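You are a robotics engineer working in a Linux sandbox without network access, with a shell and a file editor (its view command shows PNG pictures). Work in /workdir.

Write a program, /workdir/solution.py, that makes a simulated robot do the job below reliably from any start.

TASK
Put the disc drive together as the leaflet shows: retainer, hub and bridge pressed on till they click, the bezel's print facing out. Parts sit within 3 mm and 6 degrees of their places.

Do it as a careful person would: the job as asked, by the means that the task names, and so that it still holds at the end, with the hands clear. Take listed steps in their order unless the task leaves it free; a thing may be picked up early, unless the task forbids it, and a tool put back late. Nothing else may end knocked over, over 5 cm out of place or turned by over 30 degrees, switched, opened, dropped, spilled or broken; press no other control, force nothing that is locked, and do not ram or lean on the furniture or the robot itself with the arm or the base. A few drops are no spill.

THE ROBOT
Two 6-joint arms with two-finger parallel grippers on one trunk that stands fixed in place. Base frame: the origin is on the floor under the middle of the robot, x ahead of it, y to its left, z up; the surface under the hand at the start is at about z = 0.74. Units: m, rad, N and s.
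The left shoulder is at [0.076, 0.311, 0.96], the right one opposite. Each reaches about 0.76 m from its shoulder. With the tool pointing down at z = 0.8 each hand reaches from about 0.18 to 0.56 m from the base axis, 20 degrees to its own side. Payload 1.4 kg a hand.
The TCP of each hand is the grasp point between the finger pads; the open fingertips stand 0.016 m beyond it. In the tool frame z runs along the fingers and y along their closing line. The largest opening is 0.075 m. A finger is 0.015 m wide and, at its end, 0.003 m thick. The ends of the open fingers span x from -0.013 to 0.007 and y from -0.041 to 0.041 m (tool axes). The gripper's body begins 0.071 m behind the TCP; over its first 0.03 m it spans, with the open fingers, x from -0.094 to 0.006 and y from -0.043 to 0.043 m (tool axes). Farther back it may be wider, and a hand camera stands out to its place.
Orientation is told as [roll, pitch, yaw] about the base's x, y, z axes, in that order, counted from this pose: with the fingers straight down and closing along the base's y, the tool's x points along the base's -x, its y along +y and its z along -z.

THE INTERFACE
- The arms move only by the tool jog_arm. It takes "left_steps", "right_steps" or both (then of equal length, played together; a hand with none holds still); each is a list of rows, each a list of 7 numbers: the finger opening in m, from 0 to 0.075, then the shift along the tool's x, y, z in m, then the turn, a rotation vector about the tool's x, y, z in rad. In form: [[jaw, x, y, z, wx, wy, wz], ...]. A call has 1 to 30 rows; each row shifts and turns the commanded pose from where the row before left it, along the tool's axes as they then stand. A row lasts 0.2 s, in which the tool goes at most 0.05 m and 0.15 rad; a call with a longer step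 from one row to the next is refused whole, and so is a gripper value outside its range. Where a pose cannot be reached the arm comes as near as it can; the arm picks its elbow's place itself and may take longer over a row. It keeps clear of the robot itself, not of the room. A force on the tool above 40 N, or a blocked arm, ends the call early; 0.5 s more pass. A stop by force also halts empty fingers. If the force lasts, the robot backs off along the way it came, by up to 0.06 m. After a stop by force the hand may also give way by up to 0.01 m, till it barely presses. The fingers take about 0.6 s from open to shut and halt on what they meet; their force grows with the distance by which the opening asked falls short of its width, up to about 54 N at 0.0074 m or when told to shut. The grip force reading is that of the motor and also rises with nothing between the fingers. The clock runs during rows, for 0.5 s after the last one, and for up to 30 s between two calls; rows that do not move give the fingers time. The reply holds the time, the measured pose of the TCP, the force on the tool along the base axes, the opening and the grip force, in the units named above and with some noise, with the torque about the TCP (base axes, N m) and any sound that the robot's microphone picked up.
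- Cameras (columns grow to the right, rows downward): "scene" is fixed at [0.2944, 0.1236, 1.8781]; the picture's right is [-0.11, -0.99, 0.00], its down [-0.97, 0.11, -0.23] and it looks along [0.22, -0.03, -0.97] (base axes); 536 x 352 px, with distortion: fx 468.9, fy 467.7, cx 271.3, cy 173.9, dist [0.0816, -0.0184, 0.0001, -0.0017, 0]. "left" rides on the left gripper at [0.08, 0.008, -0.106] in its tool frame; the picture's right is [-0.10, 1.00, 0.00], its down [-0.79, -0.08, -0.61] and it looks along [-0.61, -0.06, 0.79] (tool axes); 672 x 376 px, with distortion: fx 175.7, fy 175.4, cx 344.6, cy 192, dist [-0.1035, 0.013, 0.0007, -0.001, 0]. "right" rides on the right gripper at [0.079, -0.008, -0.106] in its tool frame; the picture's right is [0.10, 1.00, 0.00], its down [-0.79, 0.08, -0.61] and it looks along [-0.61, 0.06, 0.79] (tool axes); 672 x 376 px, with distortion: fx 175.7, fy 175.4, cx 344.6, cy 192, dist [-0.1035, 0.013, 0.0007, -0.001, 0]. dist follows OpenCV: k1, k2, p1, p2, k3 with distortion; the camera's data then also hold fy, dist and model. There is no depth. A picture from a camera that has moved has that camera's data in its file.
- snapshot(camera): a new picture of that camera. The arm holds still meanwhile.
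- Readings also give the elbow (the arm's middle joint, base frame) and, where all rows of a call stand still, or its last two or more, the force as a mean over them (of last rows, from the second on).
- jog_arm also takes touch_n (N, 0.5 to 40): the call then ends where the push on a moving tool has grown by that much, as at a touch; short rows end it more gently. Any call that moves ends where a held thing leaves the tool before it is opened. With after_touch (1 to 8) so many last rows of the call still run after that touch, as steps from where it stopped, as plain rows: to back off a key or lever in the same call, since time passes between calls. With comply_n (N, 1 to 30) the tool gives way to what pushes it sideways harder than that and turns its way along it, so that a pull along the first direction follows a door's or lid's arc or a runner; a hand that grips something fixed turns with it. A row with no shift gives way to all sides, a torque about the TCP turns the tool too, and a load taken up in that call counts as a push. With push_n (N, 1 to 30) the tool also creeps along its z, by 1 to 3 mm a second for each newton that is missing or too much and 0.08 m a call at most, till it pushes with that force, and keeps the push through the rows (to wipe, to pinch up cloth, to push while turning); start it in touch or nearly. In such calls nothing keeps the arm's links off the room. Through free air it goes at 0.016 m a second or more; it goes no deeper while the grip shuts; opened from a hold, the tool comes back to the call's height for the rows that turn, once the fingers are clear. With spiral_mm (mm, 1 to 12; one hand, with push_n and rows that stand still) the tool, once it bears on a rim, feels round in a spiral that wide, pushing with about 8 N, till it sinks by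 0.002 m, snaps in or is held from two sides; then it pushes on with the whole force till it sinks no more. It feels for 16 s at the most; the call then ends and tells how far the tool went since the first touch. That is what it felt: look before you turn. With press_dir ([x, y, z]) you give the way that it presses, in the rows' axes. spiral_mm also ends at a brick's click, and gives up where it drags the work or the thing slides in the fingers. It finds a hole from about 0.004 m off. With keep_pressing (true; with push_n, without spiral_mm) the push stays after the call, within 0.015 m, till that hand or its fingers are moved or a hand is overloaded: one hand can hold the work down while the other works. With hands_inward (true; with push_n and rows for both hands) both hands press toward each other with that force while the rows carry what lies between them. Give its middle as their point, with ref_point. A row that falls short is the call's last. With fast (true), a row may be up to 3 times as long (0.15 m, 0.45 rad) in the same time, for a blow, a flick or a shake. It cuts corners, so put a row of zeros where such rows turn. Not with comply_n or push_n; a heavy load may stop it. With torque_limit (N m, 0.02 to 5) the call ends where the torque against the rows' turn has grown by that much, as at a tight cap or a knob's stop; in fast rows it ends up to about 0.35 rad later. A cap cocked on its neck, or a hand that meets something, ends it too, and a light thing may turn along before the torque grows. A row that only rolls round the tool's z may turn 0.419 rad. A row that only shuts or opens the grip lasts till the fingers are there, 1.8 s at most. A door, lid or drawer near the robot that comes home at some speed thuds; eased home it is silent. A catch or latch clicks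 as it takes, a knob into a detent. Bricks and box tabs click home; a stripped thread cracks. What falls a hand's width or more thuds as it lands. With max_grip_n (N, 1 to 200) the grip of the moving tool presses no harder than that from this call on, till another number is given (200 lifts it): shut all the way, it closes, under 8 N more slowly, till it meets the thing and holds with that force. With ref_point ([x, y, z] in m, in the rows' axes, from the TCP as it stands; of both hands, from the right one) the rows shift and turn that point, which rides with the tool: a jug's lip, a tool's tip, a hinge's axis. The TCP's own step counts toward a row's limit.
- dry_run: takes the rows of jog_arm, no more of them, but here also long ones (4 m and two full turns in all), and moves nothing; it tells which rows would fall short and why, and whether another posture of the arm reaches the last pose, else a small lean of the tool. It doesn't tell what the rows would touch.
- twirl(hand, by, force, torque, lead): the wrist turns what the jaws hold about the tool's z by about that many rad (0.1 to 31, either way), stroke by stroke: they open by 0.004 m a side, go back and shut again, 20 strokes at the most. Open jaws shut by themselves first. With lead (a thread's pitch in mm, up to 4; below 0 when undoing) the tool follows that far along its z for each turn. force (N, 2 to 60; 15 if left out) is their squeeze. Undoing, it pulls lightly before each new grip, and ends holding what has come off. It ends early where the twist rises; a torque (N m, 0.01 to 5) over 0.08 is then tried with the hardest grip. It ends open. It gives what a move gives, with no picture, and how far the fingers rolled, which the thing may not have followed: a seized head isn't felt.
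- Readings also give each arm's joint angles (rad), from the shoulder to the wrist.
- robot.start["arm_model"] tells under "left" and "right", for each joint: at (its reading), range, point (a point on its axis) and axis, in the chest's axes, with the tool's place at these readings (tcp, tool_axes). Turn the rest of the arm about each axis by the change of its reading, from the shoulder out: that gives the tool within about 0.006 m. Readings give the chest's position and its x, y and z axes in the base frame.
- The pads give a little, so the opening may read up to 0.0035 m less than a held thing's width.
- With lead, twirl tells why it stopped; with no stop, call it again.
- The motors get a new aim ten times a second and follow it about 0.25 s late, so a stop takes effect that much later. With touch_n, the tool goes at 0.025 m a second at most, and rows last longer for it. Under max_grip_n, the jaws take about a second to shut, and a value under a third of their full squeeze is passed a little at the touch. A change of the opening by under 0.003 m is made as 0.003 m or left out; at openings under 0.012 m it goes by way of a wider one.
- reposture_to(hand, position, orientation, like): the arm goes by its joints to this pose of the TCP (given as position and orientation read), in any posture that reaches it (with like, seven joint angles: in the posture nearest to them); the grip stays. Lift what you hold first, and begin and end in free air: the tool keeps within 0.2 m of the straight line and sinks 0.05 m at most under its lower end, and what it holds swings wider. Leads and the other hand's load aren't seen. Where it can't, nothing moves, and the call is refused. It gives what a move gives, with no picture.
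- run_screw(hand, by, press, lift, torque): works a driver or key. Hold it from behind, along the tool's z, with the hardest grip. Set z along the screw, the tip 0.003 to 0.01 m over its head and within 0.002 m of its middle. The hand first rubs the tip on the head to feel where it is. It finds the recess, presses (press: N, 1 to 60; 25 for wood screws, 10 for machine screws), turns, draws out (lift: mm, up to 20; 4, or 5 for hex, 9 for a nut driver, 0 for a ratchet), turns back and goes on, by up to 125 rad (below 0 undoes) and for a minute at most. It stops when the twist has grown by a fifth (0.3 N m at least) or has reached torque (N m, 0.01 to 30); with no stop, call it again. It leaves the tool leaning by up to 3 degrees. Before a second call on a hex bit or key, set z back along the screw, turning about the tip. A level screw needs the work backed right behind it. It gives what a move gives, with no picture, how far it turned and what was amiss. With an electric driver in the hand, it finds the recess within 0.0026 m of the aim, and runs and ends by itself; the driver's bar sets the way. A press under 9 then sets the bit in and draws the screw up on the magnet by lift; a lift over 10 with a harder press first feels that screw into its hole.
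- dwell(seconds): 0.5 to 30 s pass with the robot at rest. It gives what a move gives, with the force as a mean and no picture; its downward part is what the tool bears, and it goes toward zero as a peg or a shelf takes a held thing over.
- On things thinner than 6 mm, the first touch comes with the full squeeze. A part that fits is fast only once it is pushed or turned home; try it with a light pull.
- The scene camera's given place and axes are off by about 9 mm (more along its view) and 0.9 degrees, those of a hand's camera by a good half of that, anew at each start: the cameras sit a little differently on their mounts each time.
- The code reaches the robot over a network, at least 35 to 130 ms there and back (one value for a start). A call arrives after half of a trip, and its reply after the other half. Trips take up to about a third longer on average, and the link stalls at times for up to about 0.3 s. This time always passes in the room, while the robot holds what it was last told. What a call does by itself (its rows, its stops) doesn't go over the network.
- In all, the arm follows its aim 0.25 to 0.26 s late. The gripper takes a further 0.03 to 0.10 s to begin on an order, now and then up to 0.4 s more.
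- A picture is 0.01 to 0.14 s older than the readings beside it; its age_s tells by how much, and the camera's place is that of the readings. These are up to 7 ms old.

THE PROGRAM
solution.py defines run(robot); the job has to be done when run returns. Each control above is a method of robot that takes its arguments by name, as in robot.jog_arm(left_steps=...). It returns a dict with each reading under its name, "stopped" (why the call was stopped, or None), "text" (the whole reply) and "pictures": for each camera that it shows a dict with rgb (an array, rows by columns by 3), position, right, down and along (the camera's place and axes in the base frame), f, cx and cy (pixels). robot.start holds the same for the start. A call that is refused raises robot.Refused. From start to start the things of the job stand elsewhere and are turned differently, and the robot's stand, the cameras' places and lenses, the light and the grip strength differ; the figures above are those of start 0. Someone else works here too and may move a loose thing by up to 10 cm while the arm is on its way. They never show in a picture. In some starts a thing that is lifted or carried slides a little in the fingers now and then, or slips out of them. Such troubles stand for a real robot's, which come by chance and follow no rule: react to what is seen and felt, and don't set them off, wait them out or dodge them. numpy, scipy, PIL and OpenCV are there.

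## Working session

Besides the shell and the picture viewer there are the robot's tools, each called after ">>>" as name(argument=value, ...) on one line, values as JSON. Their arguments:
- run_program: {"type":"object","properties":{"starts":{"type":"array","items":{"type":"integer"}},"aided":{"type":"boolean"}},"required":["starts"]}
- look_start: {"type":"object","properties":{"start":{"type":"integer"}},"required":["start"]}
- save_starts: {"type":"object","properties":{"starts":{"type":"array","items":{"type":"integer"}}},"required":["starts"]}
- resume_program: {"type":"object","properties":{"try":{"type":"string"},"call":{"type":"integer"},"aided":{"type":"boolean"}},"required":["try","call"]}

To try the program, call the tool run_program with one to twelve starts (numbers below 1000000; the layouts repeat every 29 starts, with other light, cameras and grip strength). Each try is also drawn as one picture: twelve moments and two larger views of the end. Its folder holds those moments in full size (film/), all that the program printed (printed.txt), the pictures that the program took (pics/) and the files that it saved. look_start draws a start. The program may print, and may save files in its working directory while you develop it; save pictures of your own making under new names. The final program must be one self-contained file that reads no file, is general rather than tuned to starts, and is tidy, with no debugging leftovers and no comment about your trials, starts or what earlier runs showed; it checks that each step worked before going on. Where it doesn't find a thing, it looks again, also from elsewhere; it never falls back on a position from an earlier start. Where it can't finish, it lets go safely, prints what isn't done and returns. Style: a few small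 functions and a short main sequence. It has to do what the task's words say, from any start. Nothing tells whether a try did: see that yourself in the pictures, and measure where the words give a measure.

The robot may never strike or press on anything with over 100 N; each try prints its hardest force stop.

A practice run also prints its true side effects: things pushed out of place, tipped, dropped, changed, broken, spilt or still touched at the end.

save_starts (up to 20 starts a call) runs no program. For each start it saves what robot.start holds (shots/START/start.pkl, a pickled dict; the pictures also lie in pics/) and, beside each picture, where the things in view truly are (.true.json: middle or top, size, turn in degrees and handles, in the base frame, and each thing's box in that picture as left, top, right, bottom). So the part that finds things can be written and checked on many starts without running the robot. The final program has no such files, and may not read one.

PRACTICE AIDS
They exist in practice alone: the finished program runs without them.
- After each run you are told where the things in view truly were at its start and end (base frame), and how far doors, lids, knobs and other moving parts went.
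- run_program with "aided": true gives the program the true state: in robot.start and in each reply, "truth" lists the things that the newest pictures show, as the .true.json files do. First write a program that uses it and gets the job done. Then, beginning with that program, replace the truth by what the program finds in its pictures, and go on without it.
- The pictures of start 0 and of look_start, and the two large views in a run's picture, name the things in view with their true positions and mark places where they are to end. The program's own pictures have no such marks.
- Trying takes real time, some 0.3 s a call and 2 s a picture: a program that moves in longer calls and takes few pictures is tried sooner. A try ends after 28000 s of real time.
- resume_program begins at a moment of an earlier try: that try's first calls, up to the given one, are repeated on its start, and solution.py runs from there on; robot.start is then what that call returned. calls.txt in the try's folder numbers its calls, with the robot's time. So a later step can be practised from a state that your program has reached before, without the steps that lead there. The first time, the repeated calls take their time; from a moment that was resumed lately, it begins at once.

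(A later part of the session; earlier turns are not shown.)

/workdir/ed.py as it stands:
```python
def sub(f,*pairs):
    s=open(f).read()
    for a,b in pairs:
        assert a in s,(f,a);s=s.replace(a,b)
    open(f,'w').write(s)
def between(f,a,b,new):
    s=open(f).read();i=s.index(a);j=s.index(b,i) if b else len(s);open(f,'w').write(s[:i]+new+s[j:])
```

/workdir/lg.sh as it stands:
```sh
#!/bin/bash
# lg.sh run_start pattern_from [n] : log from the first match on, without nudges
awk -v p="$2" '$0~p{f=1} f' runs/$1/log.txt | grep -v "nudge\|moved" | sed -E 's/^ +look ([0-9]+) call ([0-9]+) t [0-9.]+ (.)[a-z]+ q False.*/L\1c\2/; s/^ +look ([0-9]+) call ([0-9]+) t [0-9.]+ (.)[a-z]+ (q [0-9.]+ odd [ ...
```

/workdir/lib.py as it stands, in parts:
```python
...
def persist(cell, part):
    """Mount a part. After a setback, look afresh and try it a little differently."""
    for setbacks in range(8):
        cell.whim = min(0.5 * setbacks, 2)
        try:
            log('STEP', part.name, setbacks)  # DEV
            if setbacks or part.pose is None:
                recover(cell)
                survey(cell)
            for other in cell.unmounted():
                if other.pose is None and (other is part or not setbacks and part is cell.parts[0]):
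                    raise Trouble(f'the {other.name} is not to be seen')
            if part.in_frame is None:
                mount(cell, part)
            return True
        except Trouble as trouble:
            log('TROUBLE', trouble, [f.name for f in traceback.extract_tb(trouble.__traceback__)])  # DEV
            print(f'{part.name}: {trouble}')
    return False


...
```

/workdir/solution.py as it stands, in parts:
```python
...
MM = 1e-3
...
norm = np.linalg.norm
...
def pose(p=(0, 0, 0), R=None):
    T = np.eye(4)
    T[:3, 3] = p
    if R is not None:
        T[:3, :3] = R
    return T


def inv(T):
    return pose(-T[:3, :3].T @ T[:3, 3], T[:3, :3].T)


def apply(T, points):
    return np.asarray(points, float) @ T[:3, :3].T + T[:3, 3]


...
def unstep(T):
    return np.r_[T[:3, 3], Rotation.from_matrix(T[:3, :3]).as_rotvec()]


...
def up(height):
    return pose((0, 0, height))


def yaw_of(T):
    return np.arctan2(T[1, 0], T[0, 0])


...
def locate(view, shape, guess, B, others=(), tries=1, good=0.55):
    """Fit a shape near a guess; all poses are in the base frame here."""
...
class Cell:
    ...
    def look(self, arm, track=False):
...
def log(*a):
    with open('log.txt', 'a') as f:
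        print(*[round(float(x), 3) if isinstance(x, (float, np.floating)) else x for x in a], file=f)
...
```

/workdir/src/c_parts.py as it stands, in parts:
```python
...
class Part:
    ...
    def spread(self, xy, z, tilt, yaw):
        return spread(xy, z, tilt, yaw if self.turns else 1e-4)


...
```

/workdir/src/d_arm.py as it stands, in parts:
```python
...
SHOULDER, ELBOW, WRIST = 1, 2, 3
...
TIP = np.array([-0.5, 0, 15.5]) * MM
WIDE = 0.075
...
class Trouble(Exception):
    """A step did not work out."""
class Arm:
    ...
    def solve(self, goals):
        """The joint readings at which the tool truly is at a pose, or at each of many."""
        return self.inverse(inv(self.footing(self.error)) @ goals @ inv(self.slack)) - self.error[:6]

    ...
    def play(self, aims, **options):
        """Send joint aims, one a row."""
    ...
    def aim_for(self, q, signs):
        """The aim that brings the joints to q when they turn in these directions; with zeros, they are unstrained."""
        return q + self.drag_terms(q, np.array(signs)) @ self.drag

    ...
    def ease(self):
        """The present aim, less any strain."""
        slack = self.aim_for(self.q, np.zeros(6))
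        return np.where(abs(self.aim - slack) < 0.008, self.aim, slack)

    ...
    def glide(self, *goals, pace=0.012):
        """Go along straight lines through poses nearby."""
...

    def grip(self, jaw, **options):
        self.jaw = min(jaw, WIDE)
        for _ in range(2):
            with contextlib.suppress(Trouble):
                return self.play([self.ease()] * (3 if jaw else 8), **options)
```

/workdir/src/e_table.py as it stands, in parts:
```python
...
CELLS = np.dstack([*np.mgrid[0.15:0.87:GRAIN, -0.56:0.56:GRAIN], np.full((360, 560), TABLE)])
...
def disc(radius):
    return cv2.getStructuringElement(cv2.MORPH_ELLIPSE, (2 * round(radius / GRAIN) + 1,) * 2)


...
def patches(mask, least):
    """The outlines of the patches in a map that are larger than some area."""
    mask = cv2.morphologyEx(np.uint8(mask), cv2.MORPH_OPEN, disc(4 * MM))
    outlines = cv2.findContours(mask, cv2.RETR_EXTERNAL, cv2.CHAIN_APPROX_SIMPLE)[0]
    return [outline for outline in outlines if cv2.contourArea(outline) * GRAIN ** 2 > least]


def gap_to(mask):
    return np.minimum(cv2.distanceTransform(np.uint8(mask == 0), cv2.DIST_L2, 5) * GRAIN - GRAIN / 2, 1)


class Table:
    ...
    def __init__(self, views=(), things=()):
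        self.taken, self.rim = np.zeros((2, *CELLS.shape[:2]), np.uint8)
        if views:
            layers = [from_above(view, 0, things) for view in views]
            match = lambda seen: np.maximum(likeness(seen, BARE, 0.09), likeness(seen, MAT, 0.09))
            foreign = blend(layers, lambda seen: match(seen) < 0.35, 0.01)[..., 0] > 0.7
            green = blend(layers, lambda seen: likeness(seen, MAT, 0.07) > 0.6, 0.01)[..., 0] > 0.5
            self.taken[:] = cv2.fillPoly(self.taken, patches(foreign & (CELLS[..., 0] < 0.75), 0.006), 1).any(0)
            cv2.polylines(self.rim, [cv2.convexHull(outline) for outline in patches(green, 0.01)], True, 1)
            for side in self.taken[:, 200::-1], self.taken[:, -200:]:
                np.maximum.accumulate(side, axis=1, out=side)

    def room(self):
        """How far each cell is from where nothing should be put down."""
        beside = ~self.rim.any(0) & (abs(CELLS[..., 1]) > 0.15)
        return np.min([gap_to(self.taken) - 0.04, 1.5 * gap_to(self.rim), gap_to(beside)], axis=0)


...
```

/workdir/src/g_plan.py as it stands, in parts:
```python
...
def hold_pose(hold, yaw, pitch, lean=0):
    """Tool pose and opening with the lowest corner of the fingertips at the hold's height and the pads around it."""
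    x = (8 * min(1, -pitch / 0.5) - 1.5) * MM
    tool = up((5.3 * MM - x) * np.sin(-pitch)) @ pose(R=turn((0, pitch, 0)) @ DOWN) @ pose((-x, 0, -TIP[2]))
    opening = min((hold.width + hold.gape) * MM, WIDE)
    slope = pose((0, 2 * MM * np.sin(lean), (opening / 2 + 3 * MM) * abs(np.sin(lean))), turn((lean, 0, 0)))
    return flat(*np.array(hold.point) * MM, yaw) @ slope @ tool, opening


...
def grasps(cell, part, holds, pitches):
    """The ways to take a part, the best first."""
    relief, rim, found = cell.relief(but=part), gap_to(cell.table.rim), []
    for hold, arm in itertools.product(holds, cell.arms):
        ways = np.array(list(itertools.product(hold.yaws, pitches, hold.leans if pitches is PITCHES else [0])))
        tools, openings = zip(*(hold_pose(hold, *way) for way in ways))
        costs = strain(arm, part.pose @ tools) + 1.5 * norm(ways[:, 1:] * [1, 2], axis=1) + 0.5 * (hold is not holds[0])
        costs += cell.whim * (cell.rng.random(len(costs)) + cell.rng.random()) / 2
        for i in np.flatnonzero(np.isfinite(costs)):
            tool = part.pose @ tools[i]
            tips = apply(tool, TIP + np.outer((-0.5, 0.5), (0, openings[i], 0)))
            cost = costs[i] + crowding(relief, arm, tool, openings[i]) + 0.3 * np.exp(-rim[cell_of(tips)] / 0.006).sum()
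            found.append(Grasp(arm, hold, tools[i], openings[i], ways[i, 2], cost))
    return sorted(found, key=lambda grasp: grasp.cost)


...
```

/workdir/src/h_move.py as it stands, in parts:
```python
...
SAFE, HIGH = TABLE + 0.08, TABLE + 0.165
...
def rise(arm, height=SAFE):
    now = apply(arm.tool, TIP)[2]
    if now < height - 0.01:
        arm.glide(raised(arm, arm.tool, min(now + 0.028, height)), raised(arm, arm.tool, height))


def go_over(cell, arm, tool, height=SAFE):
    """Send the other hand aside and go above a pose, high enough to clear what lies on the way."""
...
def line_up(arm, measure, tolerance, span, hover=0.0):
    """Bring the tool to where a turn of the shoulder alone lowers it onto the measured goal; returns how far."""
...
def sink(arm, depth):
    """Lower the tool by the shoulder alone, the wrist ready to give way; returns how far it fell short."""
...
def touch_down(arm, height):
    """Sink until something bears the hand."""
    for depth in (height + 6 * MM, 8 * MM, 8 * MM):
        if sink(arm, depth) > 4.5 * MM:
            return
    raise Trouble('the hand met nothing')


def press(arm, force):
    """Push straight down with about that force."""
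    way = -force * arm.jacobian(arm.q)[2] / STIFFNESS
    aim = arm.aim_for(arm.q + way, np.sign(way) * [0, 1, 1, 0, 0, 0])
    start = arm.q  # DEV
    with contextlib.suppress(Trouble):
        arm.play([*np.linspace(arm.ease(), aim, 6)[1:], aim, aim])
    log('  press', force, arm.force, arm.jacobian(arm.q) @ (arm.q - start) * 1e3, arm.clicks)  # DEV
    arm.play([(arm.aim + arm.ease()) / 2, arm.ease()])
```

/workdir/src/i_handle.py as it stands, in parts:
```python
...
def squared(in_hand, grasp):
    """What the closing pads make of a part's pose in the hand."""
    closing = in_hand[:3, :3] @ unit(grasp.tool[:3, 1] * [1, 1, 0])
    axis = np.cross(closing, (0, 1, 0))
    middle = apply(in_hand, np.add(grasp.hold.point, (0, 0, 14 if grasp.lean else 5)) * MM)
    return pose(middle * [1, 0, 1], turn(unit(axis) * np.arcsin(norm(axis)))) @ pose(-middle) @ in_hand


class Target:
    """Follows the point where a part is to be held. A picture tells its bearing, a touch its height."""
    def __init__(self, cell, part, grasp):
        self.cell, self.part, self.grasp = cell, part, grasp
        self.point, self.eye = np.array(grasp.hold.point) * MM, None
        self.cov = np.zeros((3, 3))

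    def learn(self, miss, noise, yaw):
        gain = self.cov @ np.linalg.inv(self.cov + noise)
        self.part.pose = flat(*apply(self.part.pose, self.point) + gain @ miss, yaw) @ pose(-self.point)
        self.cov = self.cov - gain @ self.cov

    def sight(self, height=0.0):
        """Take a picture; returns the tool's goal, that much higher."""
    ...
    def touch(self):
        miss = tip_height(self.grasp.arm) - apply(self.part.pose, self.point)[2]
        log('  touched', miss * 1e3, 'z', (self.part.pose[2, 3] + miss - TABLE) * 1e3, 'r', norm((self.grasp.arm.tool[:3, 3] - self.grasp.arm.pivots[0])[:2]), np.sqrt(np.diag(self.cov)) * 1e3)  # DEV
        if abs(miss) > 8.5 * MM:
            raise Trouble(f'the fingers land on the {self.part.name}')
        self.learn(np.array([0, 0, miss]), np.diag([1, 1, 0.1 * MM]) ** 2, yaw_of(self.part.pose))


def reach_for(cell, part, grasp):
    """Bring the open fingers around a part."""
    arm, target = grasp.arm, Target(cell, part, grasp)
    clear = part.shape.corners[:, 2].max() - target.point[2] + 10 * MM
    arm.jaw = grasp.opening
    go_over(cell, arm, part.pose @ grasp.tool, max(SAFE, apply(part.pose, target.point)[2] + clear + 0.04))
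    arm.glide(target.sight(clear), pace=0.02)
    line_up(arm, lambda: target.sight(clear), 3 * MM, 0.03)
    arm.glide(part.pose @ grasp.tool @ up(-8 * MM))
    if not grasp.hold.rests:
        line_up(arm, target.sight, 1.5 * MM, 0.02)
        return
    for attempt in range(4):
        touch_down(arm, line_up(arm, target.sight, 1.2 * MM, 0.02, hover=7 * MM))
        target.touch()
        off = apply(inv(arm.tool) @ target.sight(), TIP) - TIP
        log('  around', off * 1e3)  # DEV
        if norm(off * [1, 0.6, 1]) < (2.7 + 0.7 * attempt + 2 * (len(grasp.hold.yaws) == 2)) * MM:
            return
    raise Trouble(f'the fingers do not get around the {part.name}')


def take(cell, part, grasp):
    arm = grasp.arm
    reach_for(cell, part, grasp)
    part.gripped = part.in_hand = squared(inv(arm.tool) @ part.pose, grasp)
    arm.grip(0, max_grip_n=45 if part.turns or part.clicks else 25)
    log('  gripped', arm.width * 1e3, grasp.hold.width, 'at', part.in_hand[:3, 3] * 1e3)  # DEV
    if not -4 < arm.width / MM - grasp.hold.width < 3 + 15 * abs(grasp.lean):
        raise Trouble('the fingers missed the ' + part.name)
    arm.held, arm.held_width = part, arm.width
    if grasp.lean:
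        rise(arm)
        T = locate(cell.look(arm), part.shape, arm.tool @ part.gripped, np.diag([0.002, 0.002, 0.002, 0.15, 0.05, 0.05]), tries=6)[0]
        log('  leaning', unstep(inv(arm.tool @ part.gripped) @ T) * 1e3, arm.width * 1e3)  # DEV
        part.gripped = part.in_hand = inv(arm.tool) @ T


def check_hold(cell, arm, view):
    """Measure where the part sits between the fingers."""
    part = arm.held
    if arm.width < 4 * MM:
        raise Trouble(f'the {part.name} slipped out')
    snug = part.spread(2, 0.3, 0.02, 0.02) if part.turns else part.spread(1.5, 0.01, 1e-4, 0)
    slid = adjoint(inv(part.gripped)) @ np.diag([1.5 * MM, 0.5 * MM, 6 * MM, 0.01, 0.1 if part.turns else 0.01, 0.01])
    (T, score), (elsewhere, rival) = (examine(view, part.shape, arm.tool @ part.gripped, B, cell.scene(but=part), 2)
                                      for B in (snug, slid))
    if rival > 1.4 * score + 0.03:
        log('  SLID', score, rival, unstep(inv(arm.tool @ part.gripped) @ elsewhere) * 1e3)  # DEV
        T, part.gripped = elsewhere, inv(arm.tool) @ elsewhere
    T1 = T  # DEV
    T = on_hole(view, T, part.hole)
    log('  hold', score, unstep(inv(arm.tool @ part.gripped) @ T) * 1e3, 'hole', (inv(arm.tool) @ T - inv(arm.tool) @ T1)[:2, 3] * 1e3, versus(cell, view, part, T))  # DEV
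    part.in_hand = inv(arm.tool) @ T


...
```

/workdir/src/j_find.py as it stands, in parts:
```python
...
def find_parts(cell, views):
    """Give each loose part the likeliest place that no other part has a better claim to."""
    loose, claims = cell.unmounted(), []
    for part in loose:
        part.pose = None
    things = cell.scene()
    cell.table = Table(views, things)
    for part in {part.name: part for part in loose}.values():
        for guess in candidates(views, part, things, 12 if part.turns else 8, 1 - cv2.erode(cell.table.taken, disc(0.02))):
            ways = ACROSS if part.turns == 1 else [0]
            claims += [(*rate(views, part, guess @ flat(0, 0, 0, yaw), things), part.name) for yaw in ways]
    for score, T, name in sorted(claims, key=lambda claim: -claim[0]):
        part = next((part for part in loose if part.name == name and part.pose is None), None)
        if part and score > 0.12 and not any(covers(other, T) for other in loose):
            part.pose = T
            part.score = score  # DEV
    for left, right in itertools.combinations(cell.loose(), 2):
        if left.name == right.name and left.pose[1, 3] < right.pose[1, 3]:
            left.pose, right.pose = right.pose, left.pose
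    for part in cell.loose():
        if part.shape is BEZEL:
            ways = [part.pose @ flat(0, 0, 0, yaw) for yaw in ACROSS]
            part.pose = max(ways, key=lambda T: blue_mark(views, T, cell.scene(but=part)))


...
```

```bash
cd /workdir; python3 - <<'E'
from ed import *
sub('src/c_parts.py',('gape=30','gape=40'))
sub('src/g_plan.py',('pose((0, 2 * MM * np.sin(lean)','pose((0, 9 * MM * np.sin(lean)'),
('''        costs += cell.whim * (''','''        costs += 6 * np.maximum(abs(ways[:, 2]) - 0.6, 0) + cell.whim * ('''))
sub('src/d_arm.py',('''    def grip(self, jaw, **options):
        self.jaw = min(jaw, WIDE)''','''    def grip(self, jaw, strained=False, **options):
        self.jaw = min(jaw, WIDE)'''),('self.play([self.ease()] * (3','self.play([self.aim if strained else self.ease()] * (3'))
sub('src/h_move.py',('''def press(arm''','''def slide(arm, goal):
    """Move the fingertips along the table; the shoulder goes first and keeps them down."""
    end = arm.solve(goal)
    signs = np.sign(end - arm.q)
    signs[SHOULDER] = 1.3
    first, aim = arm.ease(), arm.aim_for(end, signs)
    first[SHOULDER] = aim[SHOULDER]
    arm.play([*np.linspace(first, aim, 7), aim])


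def press(arm'''))
between('src/i_handle.py','def reach_for','def check_hold','''def reach_for(cell, part, grasp):
    """Bring the open fingers around a part. Leaning fingers land short and slide in, lest they topple it."""
    arm, target = grasp.arm, Target(cell, part, grasp)
    clear = part.shape.corners[:, 2].max() - target.point[2] + 10 * MM
    short = pose(-14 * MM * np.sin(grasp.lean) * part.pose[:3, 1])
    arm.jaw = grasp.opening
    go_over(cell, arm, part.pose @ grasp.tool, max(SAFE, apply(part.pose, target.point)[2] + clear + 0.04))
    arm.glide(short @ target.sight(clear), pace=0.02)
    line_up(arm, lambda: short @ target.sight(clear), 3 * MM, 0.03)
    arm.glide(short @ part.pose @ grasp.tool @ up(-8 * MM))
    if not grasp.hold.rests:
        line_up(arm, target.sight, 1.5 * MM, 0.02)
        return
    for attempt in range(4):
        touch_down(arm, line_up(arm, lambda: short @ target.sight(), 1.2 * MM, 0.02, hover=7 * MM))
        target.touch()
        if grasp.lean:
            slide(arm, target.sight())
        off = apply(inv(arm.tool) @ target.sight(), TIP) - TIP
        log('  around', off * 1e3)  # DEV
        if norm(off * [1, 0.6, 1]) < (2.7 + 0.7 * attempt + 2 * (len(grasp.hold.yaws) == 2)) * MM:
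            return
    raise Trouble(f'the fingers do not get around the {part.name}')


def take(cell, part, grasp):
    """Grip a part. Leaning fingers stay down on the table while they close and tip the part between them."""
    arm = grasp.arm
    reach_for(cell, part, grasp)
    tool = arm.tool
    if grasp.lean:
        sink(arm, grasp.opening / 2 * abs(np.sin(grasp.lean)))
    arm.grip(0, strained=bool(grasp.lean), max_grip_n=45 if part.turns or part.clicks else 25)
    part.gripped = part.in_hand = squared(inv(arm.tool if grasp.lean else tool) @ part.pose, grasp)
    log('  gripped', arm.width * 1e3, grasp.hold.width, 'at', part.in_hand[:3, 3] * 1e3, (apply(arm.tool - tool, TIP)) * 1e3)  # DEV
    if not -4 < arm.width / MM - grasp.hold.width < 3 + 15 * abs(grasp.lean):
        raise Trouble('the fingers missed the ' + part.name)
    arm.held = part
    if grasp.lean:
        rise(arm)
        T = locate(cell.look(arm), part.shape, arm.tool @ part.gripped, spread(2, 3, 0.12, 0.05), tries=6)[0]
        log('  leaning', unstep(inv(arm.tool @ part.gripped) @ T) * 1e3, arm.width * 1e3)  # DEV
        part.gripped = part.in_hand = inv(arm.tool) @ T


''')
sub('src/i_handle.py',('14 if grasp.lean else 5','0 if grasp.lean else 5'),
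('''        self.cov = np.zeros((3, 3))
''','''        self.cov, self.touched = np.zeros((3, 3)), False
'''),
('''        self.learn(np.array([0, 0, miss]), np.diag([1, 1, 0.1 * MM]) ** 2, yaw_of(self.part.pose))
''','''        if miss < 2 * MM or not self.touched:
            self.learn(np.array([0, 0, miss]), np.diag([1, 1, 0.1 * MM]) ** 2, yaw_of(self.part.pose))
        self.touched = True
'''))
sub('src/e_table.py',('''            self.taken[:] = cv2.fillPoly(self.taken, patches(foreign & (CELLS[..., 0] < 0.75), 0.006), 1).any(0)
''','''            cv2.fillPoly(self.taken, patches(foreign & (CELLS[..., 0] < 0.78), 0.006), 1)
'''),('''    def room(self):''','''    def sides(self):
        return self.taken | self.taken.any(0)

    def room(self):'''),('gap_to(self.taken) - 0.04','gap_to(self.sides()) - 0.04'))
sub('src/j_find.py',('cv2.erode(cell.table.taken, disc(0.02))','cv2.erode(cell.table.sides(), disc(0.01))'))
E
grep -n held_width src/*; ./build.sh exp/e8.py;  sed -i 's/for setbacks in range(8)/for setbacks in range(2)/' solution.py; python3 -c "print([(s,s%29) for s in (252,281,257,286,238,249,258,246)])"
```

```text
[(252, 20), (281, 20), (257, 25), (286, 25), (238, 6), (249, 17), (258, 26), (246, 14)]
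```

>>> run_program(starts=[252,281,257,286,238,249,258,246], aided=true)

```text
start 252: the program ran to its end; ended at 257 s after 236 calls; force stops 1, the hardest at 40 N; side effects: none; picture: runs/022_start252/film.png
truly, at the start (base frame, m): drive frame middle [0.611, -0.095, 0.768], turned -90.0 degrees; orange damper middle [0.545, 0.044, 0.747], turned -63.0 degrees; orange damper middle [0.396, -0.14, 0.745], turned 4.0 degrees; blue damper middle [0.536, 0.116, 0.747], turned -11.0 degrees; blue damper middle [0.417, -0.054, 0.745], turned -54.0 degrees; white gear middle [0.579, -0.288, 0.748], turned -126.0 degrees; yellow gear middle [0.451, -0.169, 0.748], turned -69.0 degrees; grey gear middle [0.526, -0.373, 0.748], turned -176.0 degrees; laser deck middle [0.65, 0.112, 0.752], turned 2.0 degrees; white disc clamp middle [0.555, -0.217, 0.75], turned -7.0 degrees; front bezel middle [0.749, -0.334, 0.755], turned -72.0 degrees; red gear retainer middle [0.728, -0.24, 0.747], turned 35.0 degrees; black spindle hub middle [0.462, 0.168, 0.748], turned 176.0 degrees; clamp bridge middle [0.365, -0.338, 0.744], turned -6.0 degrees; white caddy middle [0.41, 0.345, 0.756], turned -90.0 degrees; red lens brush middle [0.565, 0.505, 0.79], turned 90.0 degrees
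truly, at the end (base frame, m): drive frame middle [0.342, -0.004, 0.767], turned -89.0 degrees; orange damper middle [0.545, 0.044, 0.747], turned -63.0 degrees; orange damper middle [0.396, -0.14, 0.745], turned 4.0 degrees; blue damper middle [0.536, 0.116, 0.747], turned -11.0 degrees; blue damper middle [0.283, -0.203, 0.745], turned -90.0 degrees; white gear middle [0.579, -0.288, 0.748], turned -126.0 degrees; yellow gear middle [0.451, -0.169, 0.748], turned -69.0 degrees; grey gear middle [0.526, -0.373, 0.748], turned -176.0 degrees; laser deck middle [0.65, 0.112, 0.752], turned 2.0 degrees; white disc clamp middle [0.555, -0.217, 0.75], turned -7.0 degrees; front bezel middle [0.245, -0.004, 0.758], turned -89.0 degrees; red gear retainer middle [0.728, -0.24, 0.747], turned 35.0 degrees; black spindle hub middle [0.462, 0.168, 0.748], turned 176.0 degrees; clamp bridge middle [0.365, -0.338, 0.744], turned -6.0 degrees; white caddy middle [0.41, 0.345, 0.756], turned -90.0 degrees; red lens brush middle [0.565, 0.505, 0.79], turned 90.0 degrees
True

start 281: the program ran to its end; ended at 235 s after 209 calls; force stops 0; side effects: none; picture: runs/022_start281/film.png
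truly, at the start (base frame, m): drive frame middle [0.611, -0.095, 0.768], turned -90.0 degrees; orange damper middle [0.545, 0.044, 0.747], turned -63.0 degrees; orange damper middle [0.396, -0.14, 0.745], turned 4.0 degrees; blue damper middle [0.536, 0.116, 0.747], turned -11.0 degrees; blue damper middle [0.417, -0.054, 0.745], turned -54.0 degrees; white gear middle [0.579, -0.288, 0.748], turned -126.0 degrees; yellow gear middle [0.451, -0.169, 0.748], turned -69.0 degrees; grey gear middle [0.526, -0.373, 0.748], turned -176.0 degrees; laser deck middle [0.65, 0.112, 0.752], turned 2.0 degrees; white disc clamp middle [0.555, -0.217, 0.75], turned -7.0 degrees; front bezel middle [0.749, -0.334, 0.755], turned -72.0 degrees; red gear retainer middle [0.728, -0.24, 0.747], turned 35.0 degrees; black spindle hub middle [0.462, 0.168, 0.748], turned 176.0 degrees; clamp bridge middle [0.365, -0.338, 0.744], turned -6.0 degrees; white caddy middle [0.41, 0.345, 0.756], turned -90.0 degrees; small red valve middle [0.504, -0.481, 0.784], turned -82.0 degrees
truly, at the end (base frame, m): drive frame middle [0.341, -0.007, 0.767], turned -90.0 degrees; orange damper middle [0.545, 0.044, 0.747], turned -63.0 degrees; orange damper middle [0.396, -0.14, 0.745], turned 4.0 degrees; blue damper middle [0.536, 0.116, 0.747], turned -11.0 degrees; blue damper middle [0.28, -0.204, 0.745], turned -90.0 degrees; white gear middle [0.579, -0.288, 0.748], turned -126.0 degrees; yellow gear middle [0.451, -0.169, 0.748], turned -69.0 degrees; grey gear middle [0.526, -0.373, 0.748], turned -176.0 degrees; laser deck middle [0.65, 0.112, 0.752], turned 2.0 degrees; white disc clamp middle [0.555, -0.217, 0.75], turned -7.0 degrees; front bezel middle [0.244, -0.007, 0.758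], turned -89.0 degrees; red gear retainer middle [0.728, -0.24, 0.747], turned 35.0 degrees; black spindle hub middle [0.462, 0.168, 0.748], turned 176.0 degrees; clamp bridge middle [0.365, -0.338, 0.744], turned -6.0 degrees; white caddy middle [0.41, 0.345, 0.756], turned -90.0 degrees; red lens brush middle [0.565, 0.505, 0.79], turned 90.0 degrees
True

start 257: the program ran to its end; ended at 279 s after 244 calls; force stops 0; side effects: none; picture: runs/022_start257/film.png
truly, at the start (base frame, m): drive frame middle [0.613, -0.003, 0.768], turned -89.0 degrees; orange damper middle [0.454, 0.119, 0.747], turned 80.0 degrees; orange damper middle [0.732, 0.281, 0.747], turned 153.0 degrees; blue damper middle [0.44, 0.158, 0.745], turned -171.0 degrees; blue damper middle [0.368, 0.147, 0.745], turned 72.0 degrees; white gear middle [0.513, -0.285, 0.748], turned 67.0 degrees; yellow gear middle [0.395, -0.173, 0.747], turned -143.0 degrees; grey gear middle [0.342, -0.286, 0.747], turned -105.0 degrees; laser deck middle [0.602, 0.2, 0.752], turned 176.0 degrees; white disc clamp middle [0.525, -0.156, 0.75], turned -20.0 degrees; front bezel middle [0.734, -0.205, 0.755], turned -89.0 degrees; red gear retainer middle [0.477, -0.026, 0.747], turned -27.0 degrees; black spindle hub middle [0.431, 0.011, 0.746], turned -31.0 degrees; clamp bridge middle [0.648, -0.177, 0.745], turned -87.0 degrees; small red valve middle [0.504, -0.381, 0.784], turned -82.0 degrees; white caddy middle [0.41, 0.445, 0.756], turned -90.0 degrees
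truly, at the end (base frame, m): drive frame middle [0.343, 0.005, 0.767], turned -90.0 degrees; orange damper middle [0.454, 0.119, 0.747], turned 80.0 degrees; orange damper middle [0.732, 0.281, 0.747], turned 153.0 degrees; blue damper middle [0.44, 0.158, 0.745], turned -171.0 degrees; blue damper middle [0.368, 0.147, 0.745], turned 72.0 degrees; white gear middle [0.513, -0.285, 0.748], turned 67.0 degrees; yellow gear middle [0.395, -0.173, 0.747], turned -143.0 degrees; grey gear middle [0.342, -0.286, 0.747], turned -105.0 degrees; laser deck middle [0.602, 0.2, 0.752], turned 176.0 degrees; white disc clamp middle [0.525, -0.156, 0.75], turned -20.0 degrees; front bezel middle [0.757, -0.206, 0.746], turned -90.0 degrees; red gear retainer middle [0.265, 0.124, 0.745], turned 44.0 degrees; black spindle hub middle [0.289, 0.21, 0.746], turned -59.0 degrees; clamp bridge middle [0.648, -0.177, 0.745], turned -87.0 degrees; small red valve middle [0.504, -0.381, 0.784], turned -82.0 degrees; white caddy middle [0.41, 0.445, 0.756], turned -90.0 degrees
bezel: the fingers missed the bezel
bezel: the bezel is not to be seen
False

start 286: the program ran to its end; ended at 313 s after 265 calls; force stops 0; side effects: drv bezel is still touched; picture: runs/022_start286/film.png
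truly, at the start (base frame, m): drive frame middle [0.613, -0.002, 0.768], turned -89.0 degrees; orange damper middle [0.454, 0.119, 0.747], turned 80.0 degrees; orange damper middle [0.732, 0.281, 0.747], turned 153.0 degrees; blue damper middle [0.44, 0.158, 0.745], turned -171.0 degrees; blue damper middle [0.368, 0.147, 0.745], turned 72.0 degrees; white gear middle [0.513, -0.285, 0.748], turned 67.0 degrees; yellow gear middle [0.396, -0.172, 0.747], turned -143.0 degrees; grey gear middle [0.342, -0.286, 0.747], turned -105.0 degrees; laser deck middle [0.602, 0.2, 0.752], turned 176.0 degrees; white disc clamp middle [0.525, -0.155, 0.75], turned -20.0 degrees; front bezel middle [0.734, -0.205, 0.755], turned -89.0 degrees; red gear retainer middle [0.477, -0.026, 0.747], turned -27.0 degrees; black spindle hub middle [0.431, 0.011, 0.746], turned -31.0 degrees; clamp bridge middle [0.648, -0.177, 0.745], turned -87.0 degrees; small red valve middle [0.504, -0.381, 0.784], turned -82.0 degrees; white caddy middle [0.41, 0.445, 0.756], turned -90.0 degrees
truly, at the end (base frame, m): drive frame middle [0.342, 0.002, 0.767], turned -90.0 degrees; orange damper middle [0.454, 0.119, 0.747], turned 80.0 degrees; orange damper middle [0.732, 0.281, 0.747], turned 153.0 degrees; blue damper middle [0.44, 0.158, 0.745], turned -171.0 degrees; blue damper middle [0.368, 0.147, 0.745], turned 72.0 degrees; white gear middle [0.513, -0.285, 0.748], turned 67.0 degrees; yellow gear middle [0.396, -0.172, 0.747], turned -143.0 degrees; grey gear middle [0.342, -0.286, 0.747], turned -105.0 degrees; laser deck middle [0.602, 0.2, 0.752], turned 176.0 degrees; white disc clamp middle [0.525, -0.155, 0.75], turned -20.0 degrees; front bezel middle [0.749, -0.203,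 0.746], turned -91.0 degrees; red gear retainer middle [0.28, 0.135, 0.745], turned 2.0 degrees; black spindle hub middle [0.313, 0.213, 0.746], turned -69.0 degrees; clamp bridge middle [0.648, -0.177, 0.745], turned -87.0 degrees; big brown valve middle [0.696, -0.381, 0.803], turned -78.0 degrees; blue can capacitor middle [0.632, -0.381, 0.79], turned -84.0 degrees
bezel: the frame is not where it was
bezel: the fingers do not get around the bezel
False

start 238: the program ran to its end; ended at 263 s after 204 calls; force stops 0; side effects: none; picture: runs/022_start238/film.png
truly, at the start (base frame, m): drive frame middle [0.553, 0.097, 0.768], turned -90.0 degrees; orange damper middle [0.592, 0.206, 0.747], turned -148.0 degrees; orange damper middle [0.376, 0.129, 0.745], turned 127.0 degrees; blue damper middle [0.381, 0.231, 0.745], turned -175.0 degrees; blue damper middle [0.465, 0.302, 0.747], turned 80.0 degrees; white gear middle [0.41, 0.006, 0.747], turned -96.0 degrees; yellow gear middle [0.389, -0.195, 0.747], turned 5.0 degrees; grey gear middle [0.525, 0.228, 0.748], turned -90.0 degrees; laser deck middle [0.681, 0.307, 0.752], turned 26.0 degrees; white disc clamp middle [0.341, -0.128, 0.748], turned 174.0 degrees; front bezel middle [0.719, -0.089, 0.755], turned -79.0 degrees; red gear retainer middle [0.586, -0.206, 0.747], turned -112.0 degrees; black spindle hub middle [0.486, -0.039, 0.748], turned 28.0 degrees; clamp bridge middle [0.6, -0.109, 0.745], turned -25.0 degrees; small red valve middle [0.504, -0.281, 0.784], turned -82.0 degrees; white caddy middle [0.41, 0.545, 0.756], turned -90.0 degrees
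truly, at the end (base frame, m): drive frame middle [0.343, 0.003, 0.767], turned -90.0 degrees; orange damper middle [0.592, 0.206, 0.747], turned -148.0 degrees; orange damper middle [0.376, 0.129, 0.745], turned 127.0 degrees; blue damper middle [0.381, 0.231, 0.745], turned -175.0 degrees; blue damper middle [0.465, 0.302, 0.747], turned 80.0 degrees; white gear middle [0.297, 0.285, 0.747], turned 11.0 degrees; yellow gear middle [0.389, -0.195, 0.747], turned 5.0 degrees; grey gear middle [0.525, 0.228, 0.748], turned -90.0 degrees; laser deck middle [0.681, 0.307, 0.752], turned 26.0 degrees; white disc clamp middle [0.341, -0.128, 0.748], turned 174.0 degrees; front bezel middle [0.706, -0.092, 0.746], turned -82.0 degrees; red gear retainer middle [0.586, -0.206, 0.747], turned -112.0 degrees; black spindle hub middle [0.287, 0.131, 0.746], turned 58.0 degrees; clamp bridge middle [0.6, -0.109, 0.745], turned -25.0 degrees; small red valve middle [0.504, -0.281, 0.784], turned -82.0 degrees; small red valve middle [0.568, -0.281, 0.784], turned -102.0 degrees
bezel: the bezel is not where it was
bezel: the bezel is not to be seen
False

start 249: the program ran to its end; ended at 286 s after 273 calls; force stops 0; side effects: none; picture: runs/022_start249/film.png
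truly, at the start (base frame, m): drive frame middle [0.556, -0.037, 0.768], turned -97.0 degrees; orange damper middle [0.389, -0.167, 0.745], turned -77.0 degrees; orange damper middle [0.452, 0.118, 0.747], turned 3.0 degrees; blue damper middle [0.451, 0.191, 0.747], turned 35.0 degrees; blue damper middle [0.351, 0.071, 0.745], turned 104.0 degrees; white gear middle [0.298, -0.332, 0.747], turned -92.0 degrees; yellow gear middle [0.446, -0.206, 0.748], turned 6.0 degrees; grey gear middle [0.431, -0.284, 0.748], turned 1.0 degrees; laser deck middle [0.58, 0.145, 0.752], turned 88.0 degrees; white disc clamp middle [0.45, -0.354, 0.75], turned -157.0 degrees; front bezel middle [0.738, -0.346, 0.755], turned 22.0 degrees; black spindle hub middle [0.391, -0.043, 0.747], turned 77.0 degrees; clamp bridge middle [0.584, -0.277, 0.745], turned -113.0 degrees; small red valve middle [0.454, -0.431, 0.784], turned -82.0 degrees; small red valve middle [0.518, -0.431, 0.784], turned -102.0 degrees; blue can capacitor middle [0.582, -0.431, 0.79], turned -84.0 degrees
truly, at the end (base frame, m): drive frame middle [0.341, 0.002, 0.768], turned -89.0 degrees; orange damper middle [0.389, -0.167, 0.745], turned -77.0 degrees; orange damper middle [0.452, 0.118, 0.747], turned 3.0 degrees; blue damper middle [0.451, 0.191, 0.747], turned 35.0 degrees; blue damper middle [0.283, -0.21, 0.745], turned 171.0 degrees; white gear middle [0.298, -0.332, 0.747], turned -92.0 degrees; yellow gear middle [0.446, -0.206, 0.748], turned 6.0 degrees; grey gear middle [0.431, -0.284, 0.748], turned 1.0 degrees; laser deck middle [0.58, 0.145, 0.752], turned 88.0 degrees; white disc clamp middle [0.45, -0.354, 0.75], turned -157.0 degrees; front bezel middle [0.245, 0.001, 0.758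], turned -89.0 degrees; red gear retainer middle [0.646, -0.156, 0.747], turned -132.0 degrees; black spindle hub middle [0.281, -0.145, 0.746], turned 48.0 degrees; clamp bridge middle [0.584, -0.277, 0.745], turned -113.0 degrees; white caddy middle [0.36, 0.395, 0.756], turned -90.0 degrees; red lens brush middle [0.515, 0.555, 0.79], turned 90.0 degrees
True

start 258: the program ran to its end; ended at 265 s after 260 calls; force stops 0; side effects: none; picture: runs/022_start258/film.png
truly, at the start (base frame, m): drive frame middle [0.458, -0.052, 0.768], turned -90.0 degrees; orange damper middle [0.261, 0.155, 0.745], turned 38.0 degrees; orange damper middle [0.642, 0.251, 0.745], turned -172.0 degrees; blue damper middle [0.31, 0.218, 0.745], turned 79.0 degrees; blue damper middle [0.308, 0.037, 0.745], turned 160.0 degrees; white gear middle [0.459, -0.259, 0.748], turned 45.0 degrees; yellow gear middle [0.533, -0.204, 0.748], turned -100.0 degrees; grey gear middle [0.395, -0.345, 0.748], turned -138.0 degrees; laser deck middle [0.558, 0.135, 0.752], turned -100.0 degrees; white disc clamp middle [0.371, -0.171, 0.748], turned 92.0 degrees; front bezel middle [0.682, -0.308, 0.755], turned -127.0 degrees; red gear retainer middle [0.379, -0.23, 0.745], turned -29.0 degrees; black spindle hub middle [0.275, -0.011, 0.746], turned 99.0 degrees; clamp bridge middle [0.643, -0.082, 0.745], turned 67.0 degrees; small red valve middle [0.454, -0.431, 0.784], turned -82.0 degrees; small red valve middle [0.518, -0.431, 0.784], turned -102.0 degrees
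truly, at the end (base frame, m): drive frame middle [0.34, 0.004, 0.768], turned -89.0 degrees; orange damper middle [0.261, 0.155, 0.745], turned 38.0 degrees; orange damper middle [0.642, 0.251, 0.745], turned -172.0 degrees; blue damper middle [0.31, 0.218, 0.745], turned 79.0 degrees; blue damper middle [0.278, -0.205, 0.745], turned 116.0 degrees; white gear middle [0.459, -0.259, 0.748], turned 45.0 degrees; yellow gear middle [0.533, -0.204, 0.748], turned -100.0 degrees; grey gear middle [0.395, -0.345, 0.748], turned -138.0 degrees; laser deck middle [0.558, 0.135, 0.752], turned -100.0 degrees; white disc clamp middle [0.371, -0.171, 0.748], turned 92.0 degrees; front bezel middle [0.243, 0.003, 0.758], turned -89.0 degrees; red gear retainer middle [0.379, -0.23, 0.745], turned -29.0 degrees; black spindle hub middle [0.297, -0.286, 0.746], turned 55.0 degrees; clamp bridge middle [0.643, -0.082, 0.745], turned 67.0 degrees; white caddy middle [0.36, 0.395, 0.756], turned -90.0 degrees; red lens brush middle [0.515, 0.555, 0.79], turned 90.0 degrees
True

start 246: the program ran to its end; ended at 282 s after 236 calls; force stops 0; side effects: none; picture: runs/022_start246/film.png
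truly, at the start (base frame, m): drive frame middle [0.623, 0.004, 0.768], turned -90.0 degrees; orange damper middle [0.427, 0.155, 0.745], turned -157.0 degrees; orange damper middle [0.4, 0.045, 0.745], turned 33.0 degrees; blue damper middle [0.502, 0.283, 0.747], turned 38.0 degrees; blue damper middle [0.483, -0.092, 0.747], turned -40.0 degrees; white gear middle [0.505, 0.143, 0.748], turned 89.0 degrees; yellow gear middle [0.318, -0.21, 0.747], turned 139.0 degrees; grey gear middle [0.383, -0.063, 0.747], turned -41.0 degrees; laser deck middle [0.653, 0.186, 0.752], turned 94.0 degrees; white disc clamp middle [0.442, -0.154, 0.749], turned -2.0 degrees; front bezel middle [0.69, -0.183, 0.755], turned 81.0 degrees; red gear retainer middle [0.552, 0.166, 0.747], turned 56.0 degrees; black spindle hub middle [0.447, 0.277, 0.748], turned 174.0 degrees; clamp bridge middle [0.569, -0.262, 0.745], turned -159.0 degrees; white caddy middle [0.41, 0.445, 0.756], turned -90.0 degrees; red lens brush middle [0.565, 0.605, 0.79], turned 90.0 degrees
truly, at the end (base frame, m): drive frame middle [0.341, 0.006, 0.767], turned -90.0 degrees; orange damper middle [0.427, 0.155, 0.745], turned -157.0 degrees; orange damper middle [0.282, -0.123, 0.745], turned 98.0 degrees; blue damper middle [0.502, 0.283, 0.747], turned 38.0 degrees; blue damper middle [0.483, -0.092, 0.747], turned -40.0 degrees; white gear middle [0.505, 0.143, 0.748], turned 89.0 degrees; yellow gear middle [0.318, -0.21, 0.747], turned 139.0 degrees; grey gear middle [0.395, -0.215, 0.747], turned -102.0 degrees; laser deck middle [0.653, 0.186, 0.752], turned 94.0 degrees; white disc clamp middle [0.442, -0.154, 0.749], turned -2.0 degrees; front bezel middle [0.244, 0.006, 0.758], turned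 -91.0 degrees; red gear retainer middle [0.552, 0.166, 0.747], turned 56.0 degrees; black spindle hub middle [0.447, 0.277, 0.748], turned 174.0 degrees; clamp bridge middle [0.569, -0.262, 0.745], turned -159.0 degrees; small red valve middle [0.504, -0.381, 0.784], turned -82.0 degrees; blue can capacitor middle [0.568, -0.445, 0.79], turned -72.0 degrees
True
```

```bash
cd /workdir; for s in 257 286 238; do echo == $s; ./lg.sh 022_start$s "SHIFT bezel" 22 150; done; for s in 252 281 249 258 246; do ./lg.sh 022_start$s "SHIFT bezel" 40 150 | grep "SHIFT\|touched\|around\|gripped\|leaning" | head -5; done
```

```text
== 257
SHIFT bezel right (0, 0, 0) tilt 0.736 lean -0.7 cost 4.468 0.678 elbow 0.741 [ 0.7 -0.2]
L32c143 spot bezel 0.472 [ 1.0 2.0 2.1 5.5 -6.0 10.5] z 0.0 tilt 0
L33c146 spot bezel 0.4 [-0.7 -1.5 -0.3 17.5 12.9 7.6] z 0.082 tilt 2
 line_up 0 height -30.363 off [ -9.4 0.4 -23.4 1.0 43.0 7.2]
L34c149 spot bezel 0.459 [ 2.2 -0.2 0.8 -3.4 -2.8 -7.9] z -0.028 tilt 0
 line_up 1 height -19.558 off [ -6.3 1.4 -18.2 11.1 29.5 1.5]
L35c152 spot bezel 0.472 [ 1.5 -0.1 1.6 1.0 -5.8 -0.7] z -0.092 tilt 0
 line_up 2 height 3.661 off [ 0.4 -0.0 0.3 2.9 -1.7 -4.0]
L36c155 spot bezel 0.356 [ 1.1 -0.1 2. 16.0 -8.8 4.5] z -0.043 tilt 0
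 line_up 0 height 37.471 off [ 15.9 3.1 33.1 9.2 -55.5 4.4]
L37c158 spot bezel 0.275 [ 1.1 -3.4 5.7 -26.9 -2.7 -53.7] z 1.311 tilt 90
 line_up 1 height -4.916 off [ -7.2 -1.2 -12.7 -12.4 28.3 -58.1]
L38c161 spot bezel 0.249 [-0.4 -1.5 -0.1 2.2 9.8 11.9] z 4.284 tilt 90
 line_up 2 height -0.832 off [-4.4 2.7 -9.4 10.5 18.3 12.7]
L39c164 spot bezel 0.272 [-0.4 -1.1 -0.6 3.7 15.5 1.2] z 3.747 tilt 90
 line_up 3 height 10.254 off [ 1.0 1.4 0.9 5.5 -5.3 4.6]
L40c167 spot bezel 0.267 [ 0.8 0.2 -0.2 1.9 13.7 -1.6 ] z 3.156 tilt 90
 line_up 4 height 19.081 off [ 2.2 -0.2 9.4 -2.4 -2.6 -1.8]
L41c170 spot bezel 0.264 [ 0.8 -0.3 0.4 -4.6 2.5 -7.2] z 2.835 tilt 90
 line_up 5 height 13.036 off [ 0.6 -1.9 0.5 -4.9 -3.0 -10.4]
L42c173 spot bezel 0.292 [ 0.5 -0.4 1.3 -5.8 2.9 -1.1] z 2.795 tilt 90
 line_up 6 height -5.332 off [ -7.7 -1.1 -16.9 -4.7 30.6 0.9]
== 286
SHIFT bezel right (0, 0, 0) tilt 0.751 lean -0.7 cost 4.549 0.733 elbow 0.746 [ 0.7 -0.2]
L43c182 spot bezel 0.496 [ 3.3 1.7 1.0 4.8 -4.6 35.2] z 0.0 tilt 0
L44c185 spot bezel 0.405 [ 1.4 -1.4 0.6 -5.0 -0.3 -0.8] z -0.111 tilt 0
 line_up 0 height 1.636 off [-0.8 -1.0 -0.8 -7.5 3.6 0.7]
L45c188 spot bezel 0.294 [ 0.7 -2.7 2.0 -8.5 -0.0 -43.3] z -0.477 tilt 90
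 line_up 0 height 28.456 off [ 12.6 3.9 26.4 52.0 -34.6 -38.9 ]
L46c191 spot bezel 0.318 [ 1.5 0.3 2.2 -9.0 -6.9 8.5] z 0.809 tilt 90
 line_up 1 height 40.679 off [ 14.8 4.5 32.2 48.4 -43.4 -30.1]
L47c194 spot bezel 0.274 [ 3.7 -1.9 6.6 -35.5 -5.6 5.4] z 1.572 tilt 90
 line_up 2 height 16.827 off [-1.1 2.7 -0.7 16.3 6.6 4.0]
L48c197 spot bezel 0.351 [ 1.8 -2.9 5.2 -25.9 -6.9 -3.7] z 2.849 tilt 90
 line_up 3 height 12.024 off [ -2.3 -0.0 -1.9 -34.7 6.0 -7.2]
L49c200 spot bezel 0.278 [-0.0 -1.3 0.8 -6.5 -4.2 4.4] z 5.409 tilt 90
 line_up 4 height -1.9 off [-3.7 0.5 -8.6 5.9 14.6 -0.0]
L50c203 spot bezel 0.264 [ 0.0 -1.2 -0.8 -1.7 -2. 1.4] z 5.734 tilt 90
 line_up 5 height 6.935 off [-0.6 -0.0 -0.5 -1.7 3.0 1.8]
 sink 12.935 short 10.414 [ 0. 8. -2. -12. 2. 0.]
 touched 5.496 z 10.613 r 0.688 [0.7 2.2 1.3]
L51c206 spot bezel 0.258 [-2.6 2.7 -5.0 23.7 3.1 0.9] z 10.584 tilt 90
L52c209 spot bezel 0.244 [-1.5 2.0 -0.1 6.5 -1.4 -4.3] z 9.626 tilt 90
 around [ 2.6 -1.9 -10.7]
L53c210 spot bezel 0.257 [-1.5 1.4 -0.9 3.1 -6.3 -3.7] z 10.029 tilt 90
== 238
SHIFT bezel right (0, 0, 0) tilt 0.805 lean -0.8 cost 4.7 0.786 elbow 0.8 [ 0.7 -0.0]
L32c149 spot bezel 0.522 [ 2.6 1.4 1.3 5.4 -0.5 -4.9 ] z 0.0 tilt 0
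L33c152 spot bezel 0.453 [ 1.0 -1.0 0.6 -0.6 -2.2 -0.3] z -0.027 tilt 0
 line_up 0 height -11.283 off [ -1.5 -4.0 -8.5 -22.1 0.9 -4.5]
L34c155 spot bezel 0.511 [ 1.3 -1.3 0.9 -4.0 -0.3 -0.2] z -0.277 tilt 0
 line_up 1 height 5.578 off [-1.2 -1.1 -1.4 -7.5 6.5 -0.0]
L35c158 spot bezel 0.458 [ 0.4 -0.5 1.3 4.6 -4.1 0.1 ] z -0.196 tilt 0
 line_up 2 height -2.6 off [ 1.6 0.4 1.6 6.5 -8.3 -4.2]
L36c161 spot bezel 0.387 [ 0.2 2.0 -2.7 14.1 9.0 5.0] z 0.102 tilt 22
 line_up 0 height 56.641 off [ 4.7 2.2 25.2 -7.7 14.6 5. ]
L37c164 spot bezel 0.196 [ -1.6 2.6 2.5 1.9 7.6 -39.8] z -1.635 tilt 90
TROUBLE the bezel is not where it was ['persist', 'mount', 'shift', 'take', 'reach_for', 'line_up', '<lambda>', 'sight']
STEP bezel 1
L38c175L39c178L40c181L41c184L42c187L43c192L44c195L45c198L46c201L47c204FRAME [37, 37, 42, 37, 66, 63, 61, 61, 21, 11, 16, 10, 25, 14, 20, 14, 14, 14, 1
SURVEY [0.61, 0.0, 0.63, 0.0, 0.66, 0.61, 0.74, 0.0, 0.0, 0.6] fra 0.0 0.343,0.005,-90; blu 0.3 0.467,0.304,0; blu 0.3 0.381,0.232,-0; ora 0.3 0.594,0
TROUBLE the bezel is not to be seen ['persist']
SHIFT bezel right (0, 0, 0) tilt 0.916 lean 0.7 cost 3.9 1.079 elbow 0.816 [ 0.7 -0.3]
 touched 1.294 z 2.678 r 0.679 [1.3 1.9 0.6]
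 around [ 4.1 1.1 -2.4]
 touched 0.206 z 2.814 r 0.676 [0.8 1.2 0.4]
 around [-0.3 0.4 0.4 ]
SHIFT bezel right (0, 0, 0) tilt 0.888 lean 0.7 cost 3.871 1.021 elbow 0.821 [ 0.7 -0.3]
 touched 0.322 z 2.288 r 0.677 [1.4 1.9 0.6]
 around [1.4 0.9 0.4]
 gripped 9.4 10 at [ 9.2 0. 18.8] [-0.8 0.4 -8.7]
L37c144 leaning [ 1.2 -0.1 -3.2 3.6 6.5 0.0] 9.4
SHIFT bezel right (-45, 0, 0) tilt 0.874 lean -0.8 cost 5.555 0.806 elbow 0.744 [ 0.7 -0.3]
 touched 1.696 z 2.281 r 0.633 [2.4 0.3 1.1]
 around [ 5.5 -4.3 2.7]
 touched -0.616 z 2.355 r 0.6 [1.0 0.3 0.5]
 around [ 3.3 -2.8 1.5 ]
SHIFT bezel right (0, 0, 0) tilt 0.629 lean -0.6 cost 2.646 0.6 elbow 0.922 [ 0.6 -0.3]
 touched 0.004 z 0.438 r 0.627 [1.7 1.0 1.7]
 around [ 1.5 5.6 -4.7]
 touched -0.765 z 0.011 r 0.626 [0.7 0.4 0.6]
 around [ 0.3 4.9 -4.1]
SHIFT bezel right (0, 0, 0) tilt 0.7 lean -0.6 cost 2.5 0.881 elbow 1.009 [ 0.6 -0.1]
 touched 2.145 z 1.825 r 0.634 [0.9 2.2 1.0]
 around [ 3.3 -2.2 -0.8 ]
 gripped 9.2 10 at [11.8 0. 17.2 ] [-1.7 0.6 -9.0]
L39c172 leaning [-2.6 0.3 1.4 29.6 11.2 -0.5] 9.2
```

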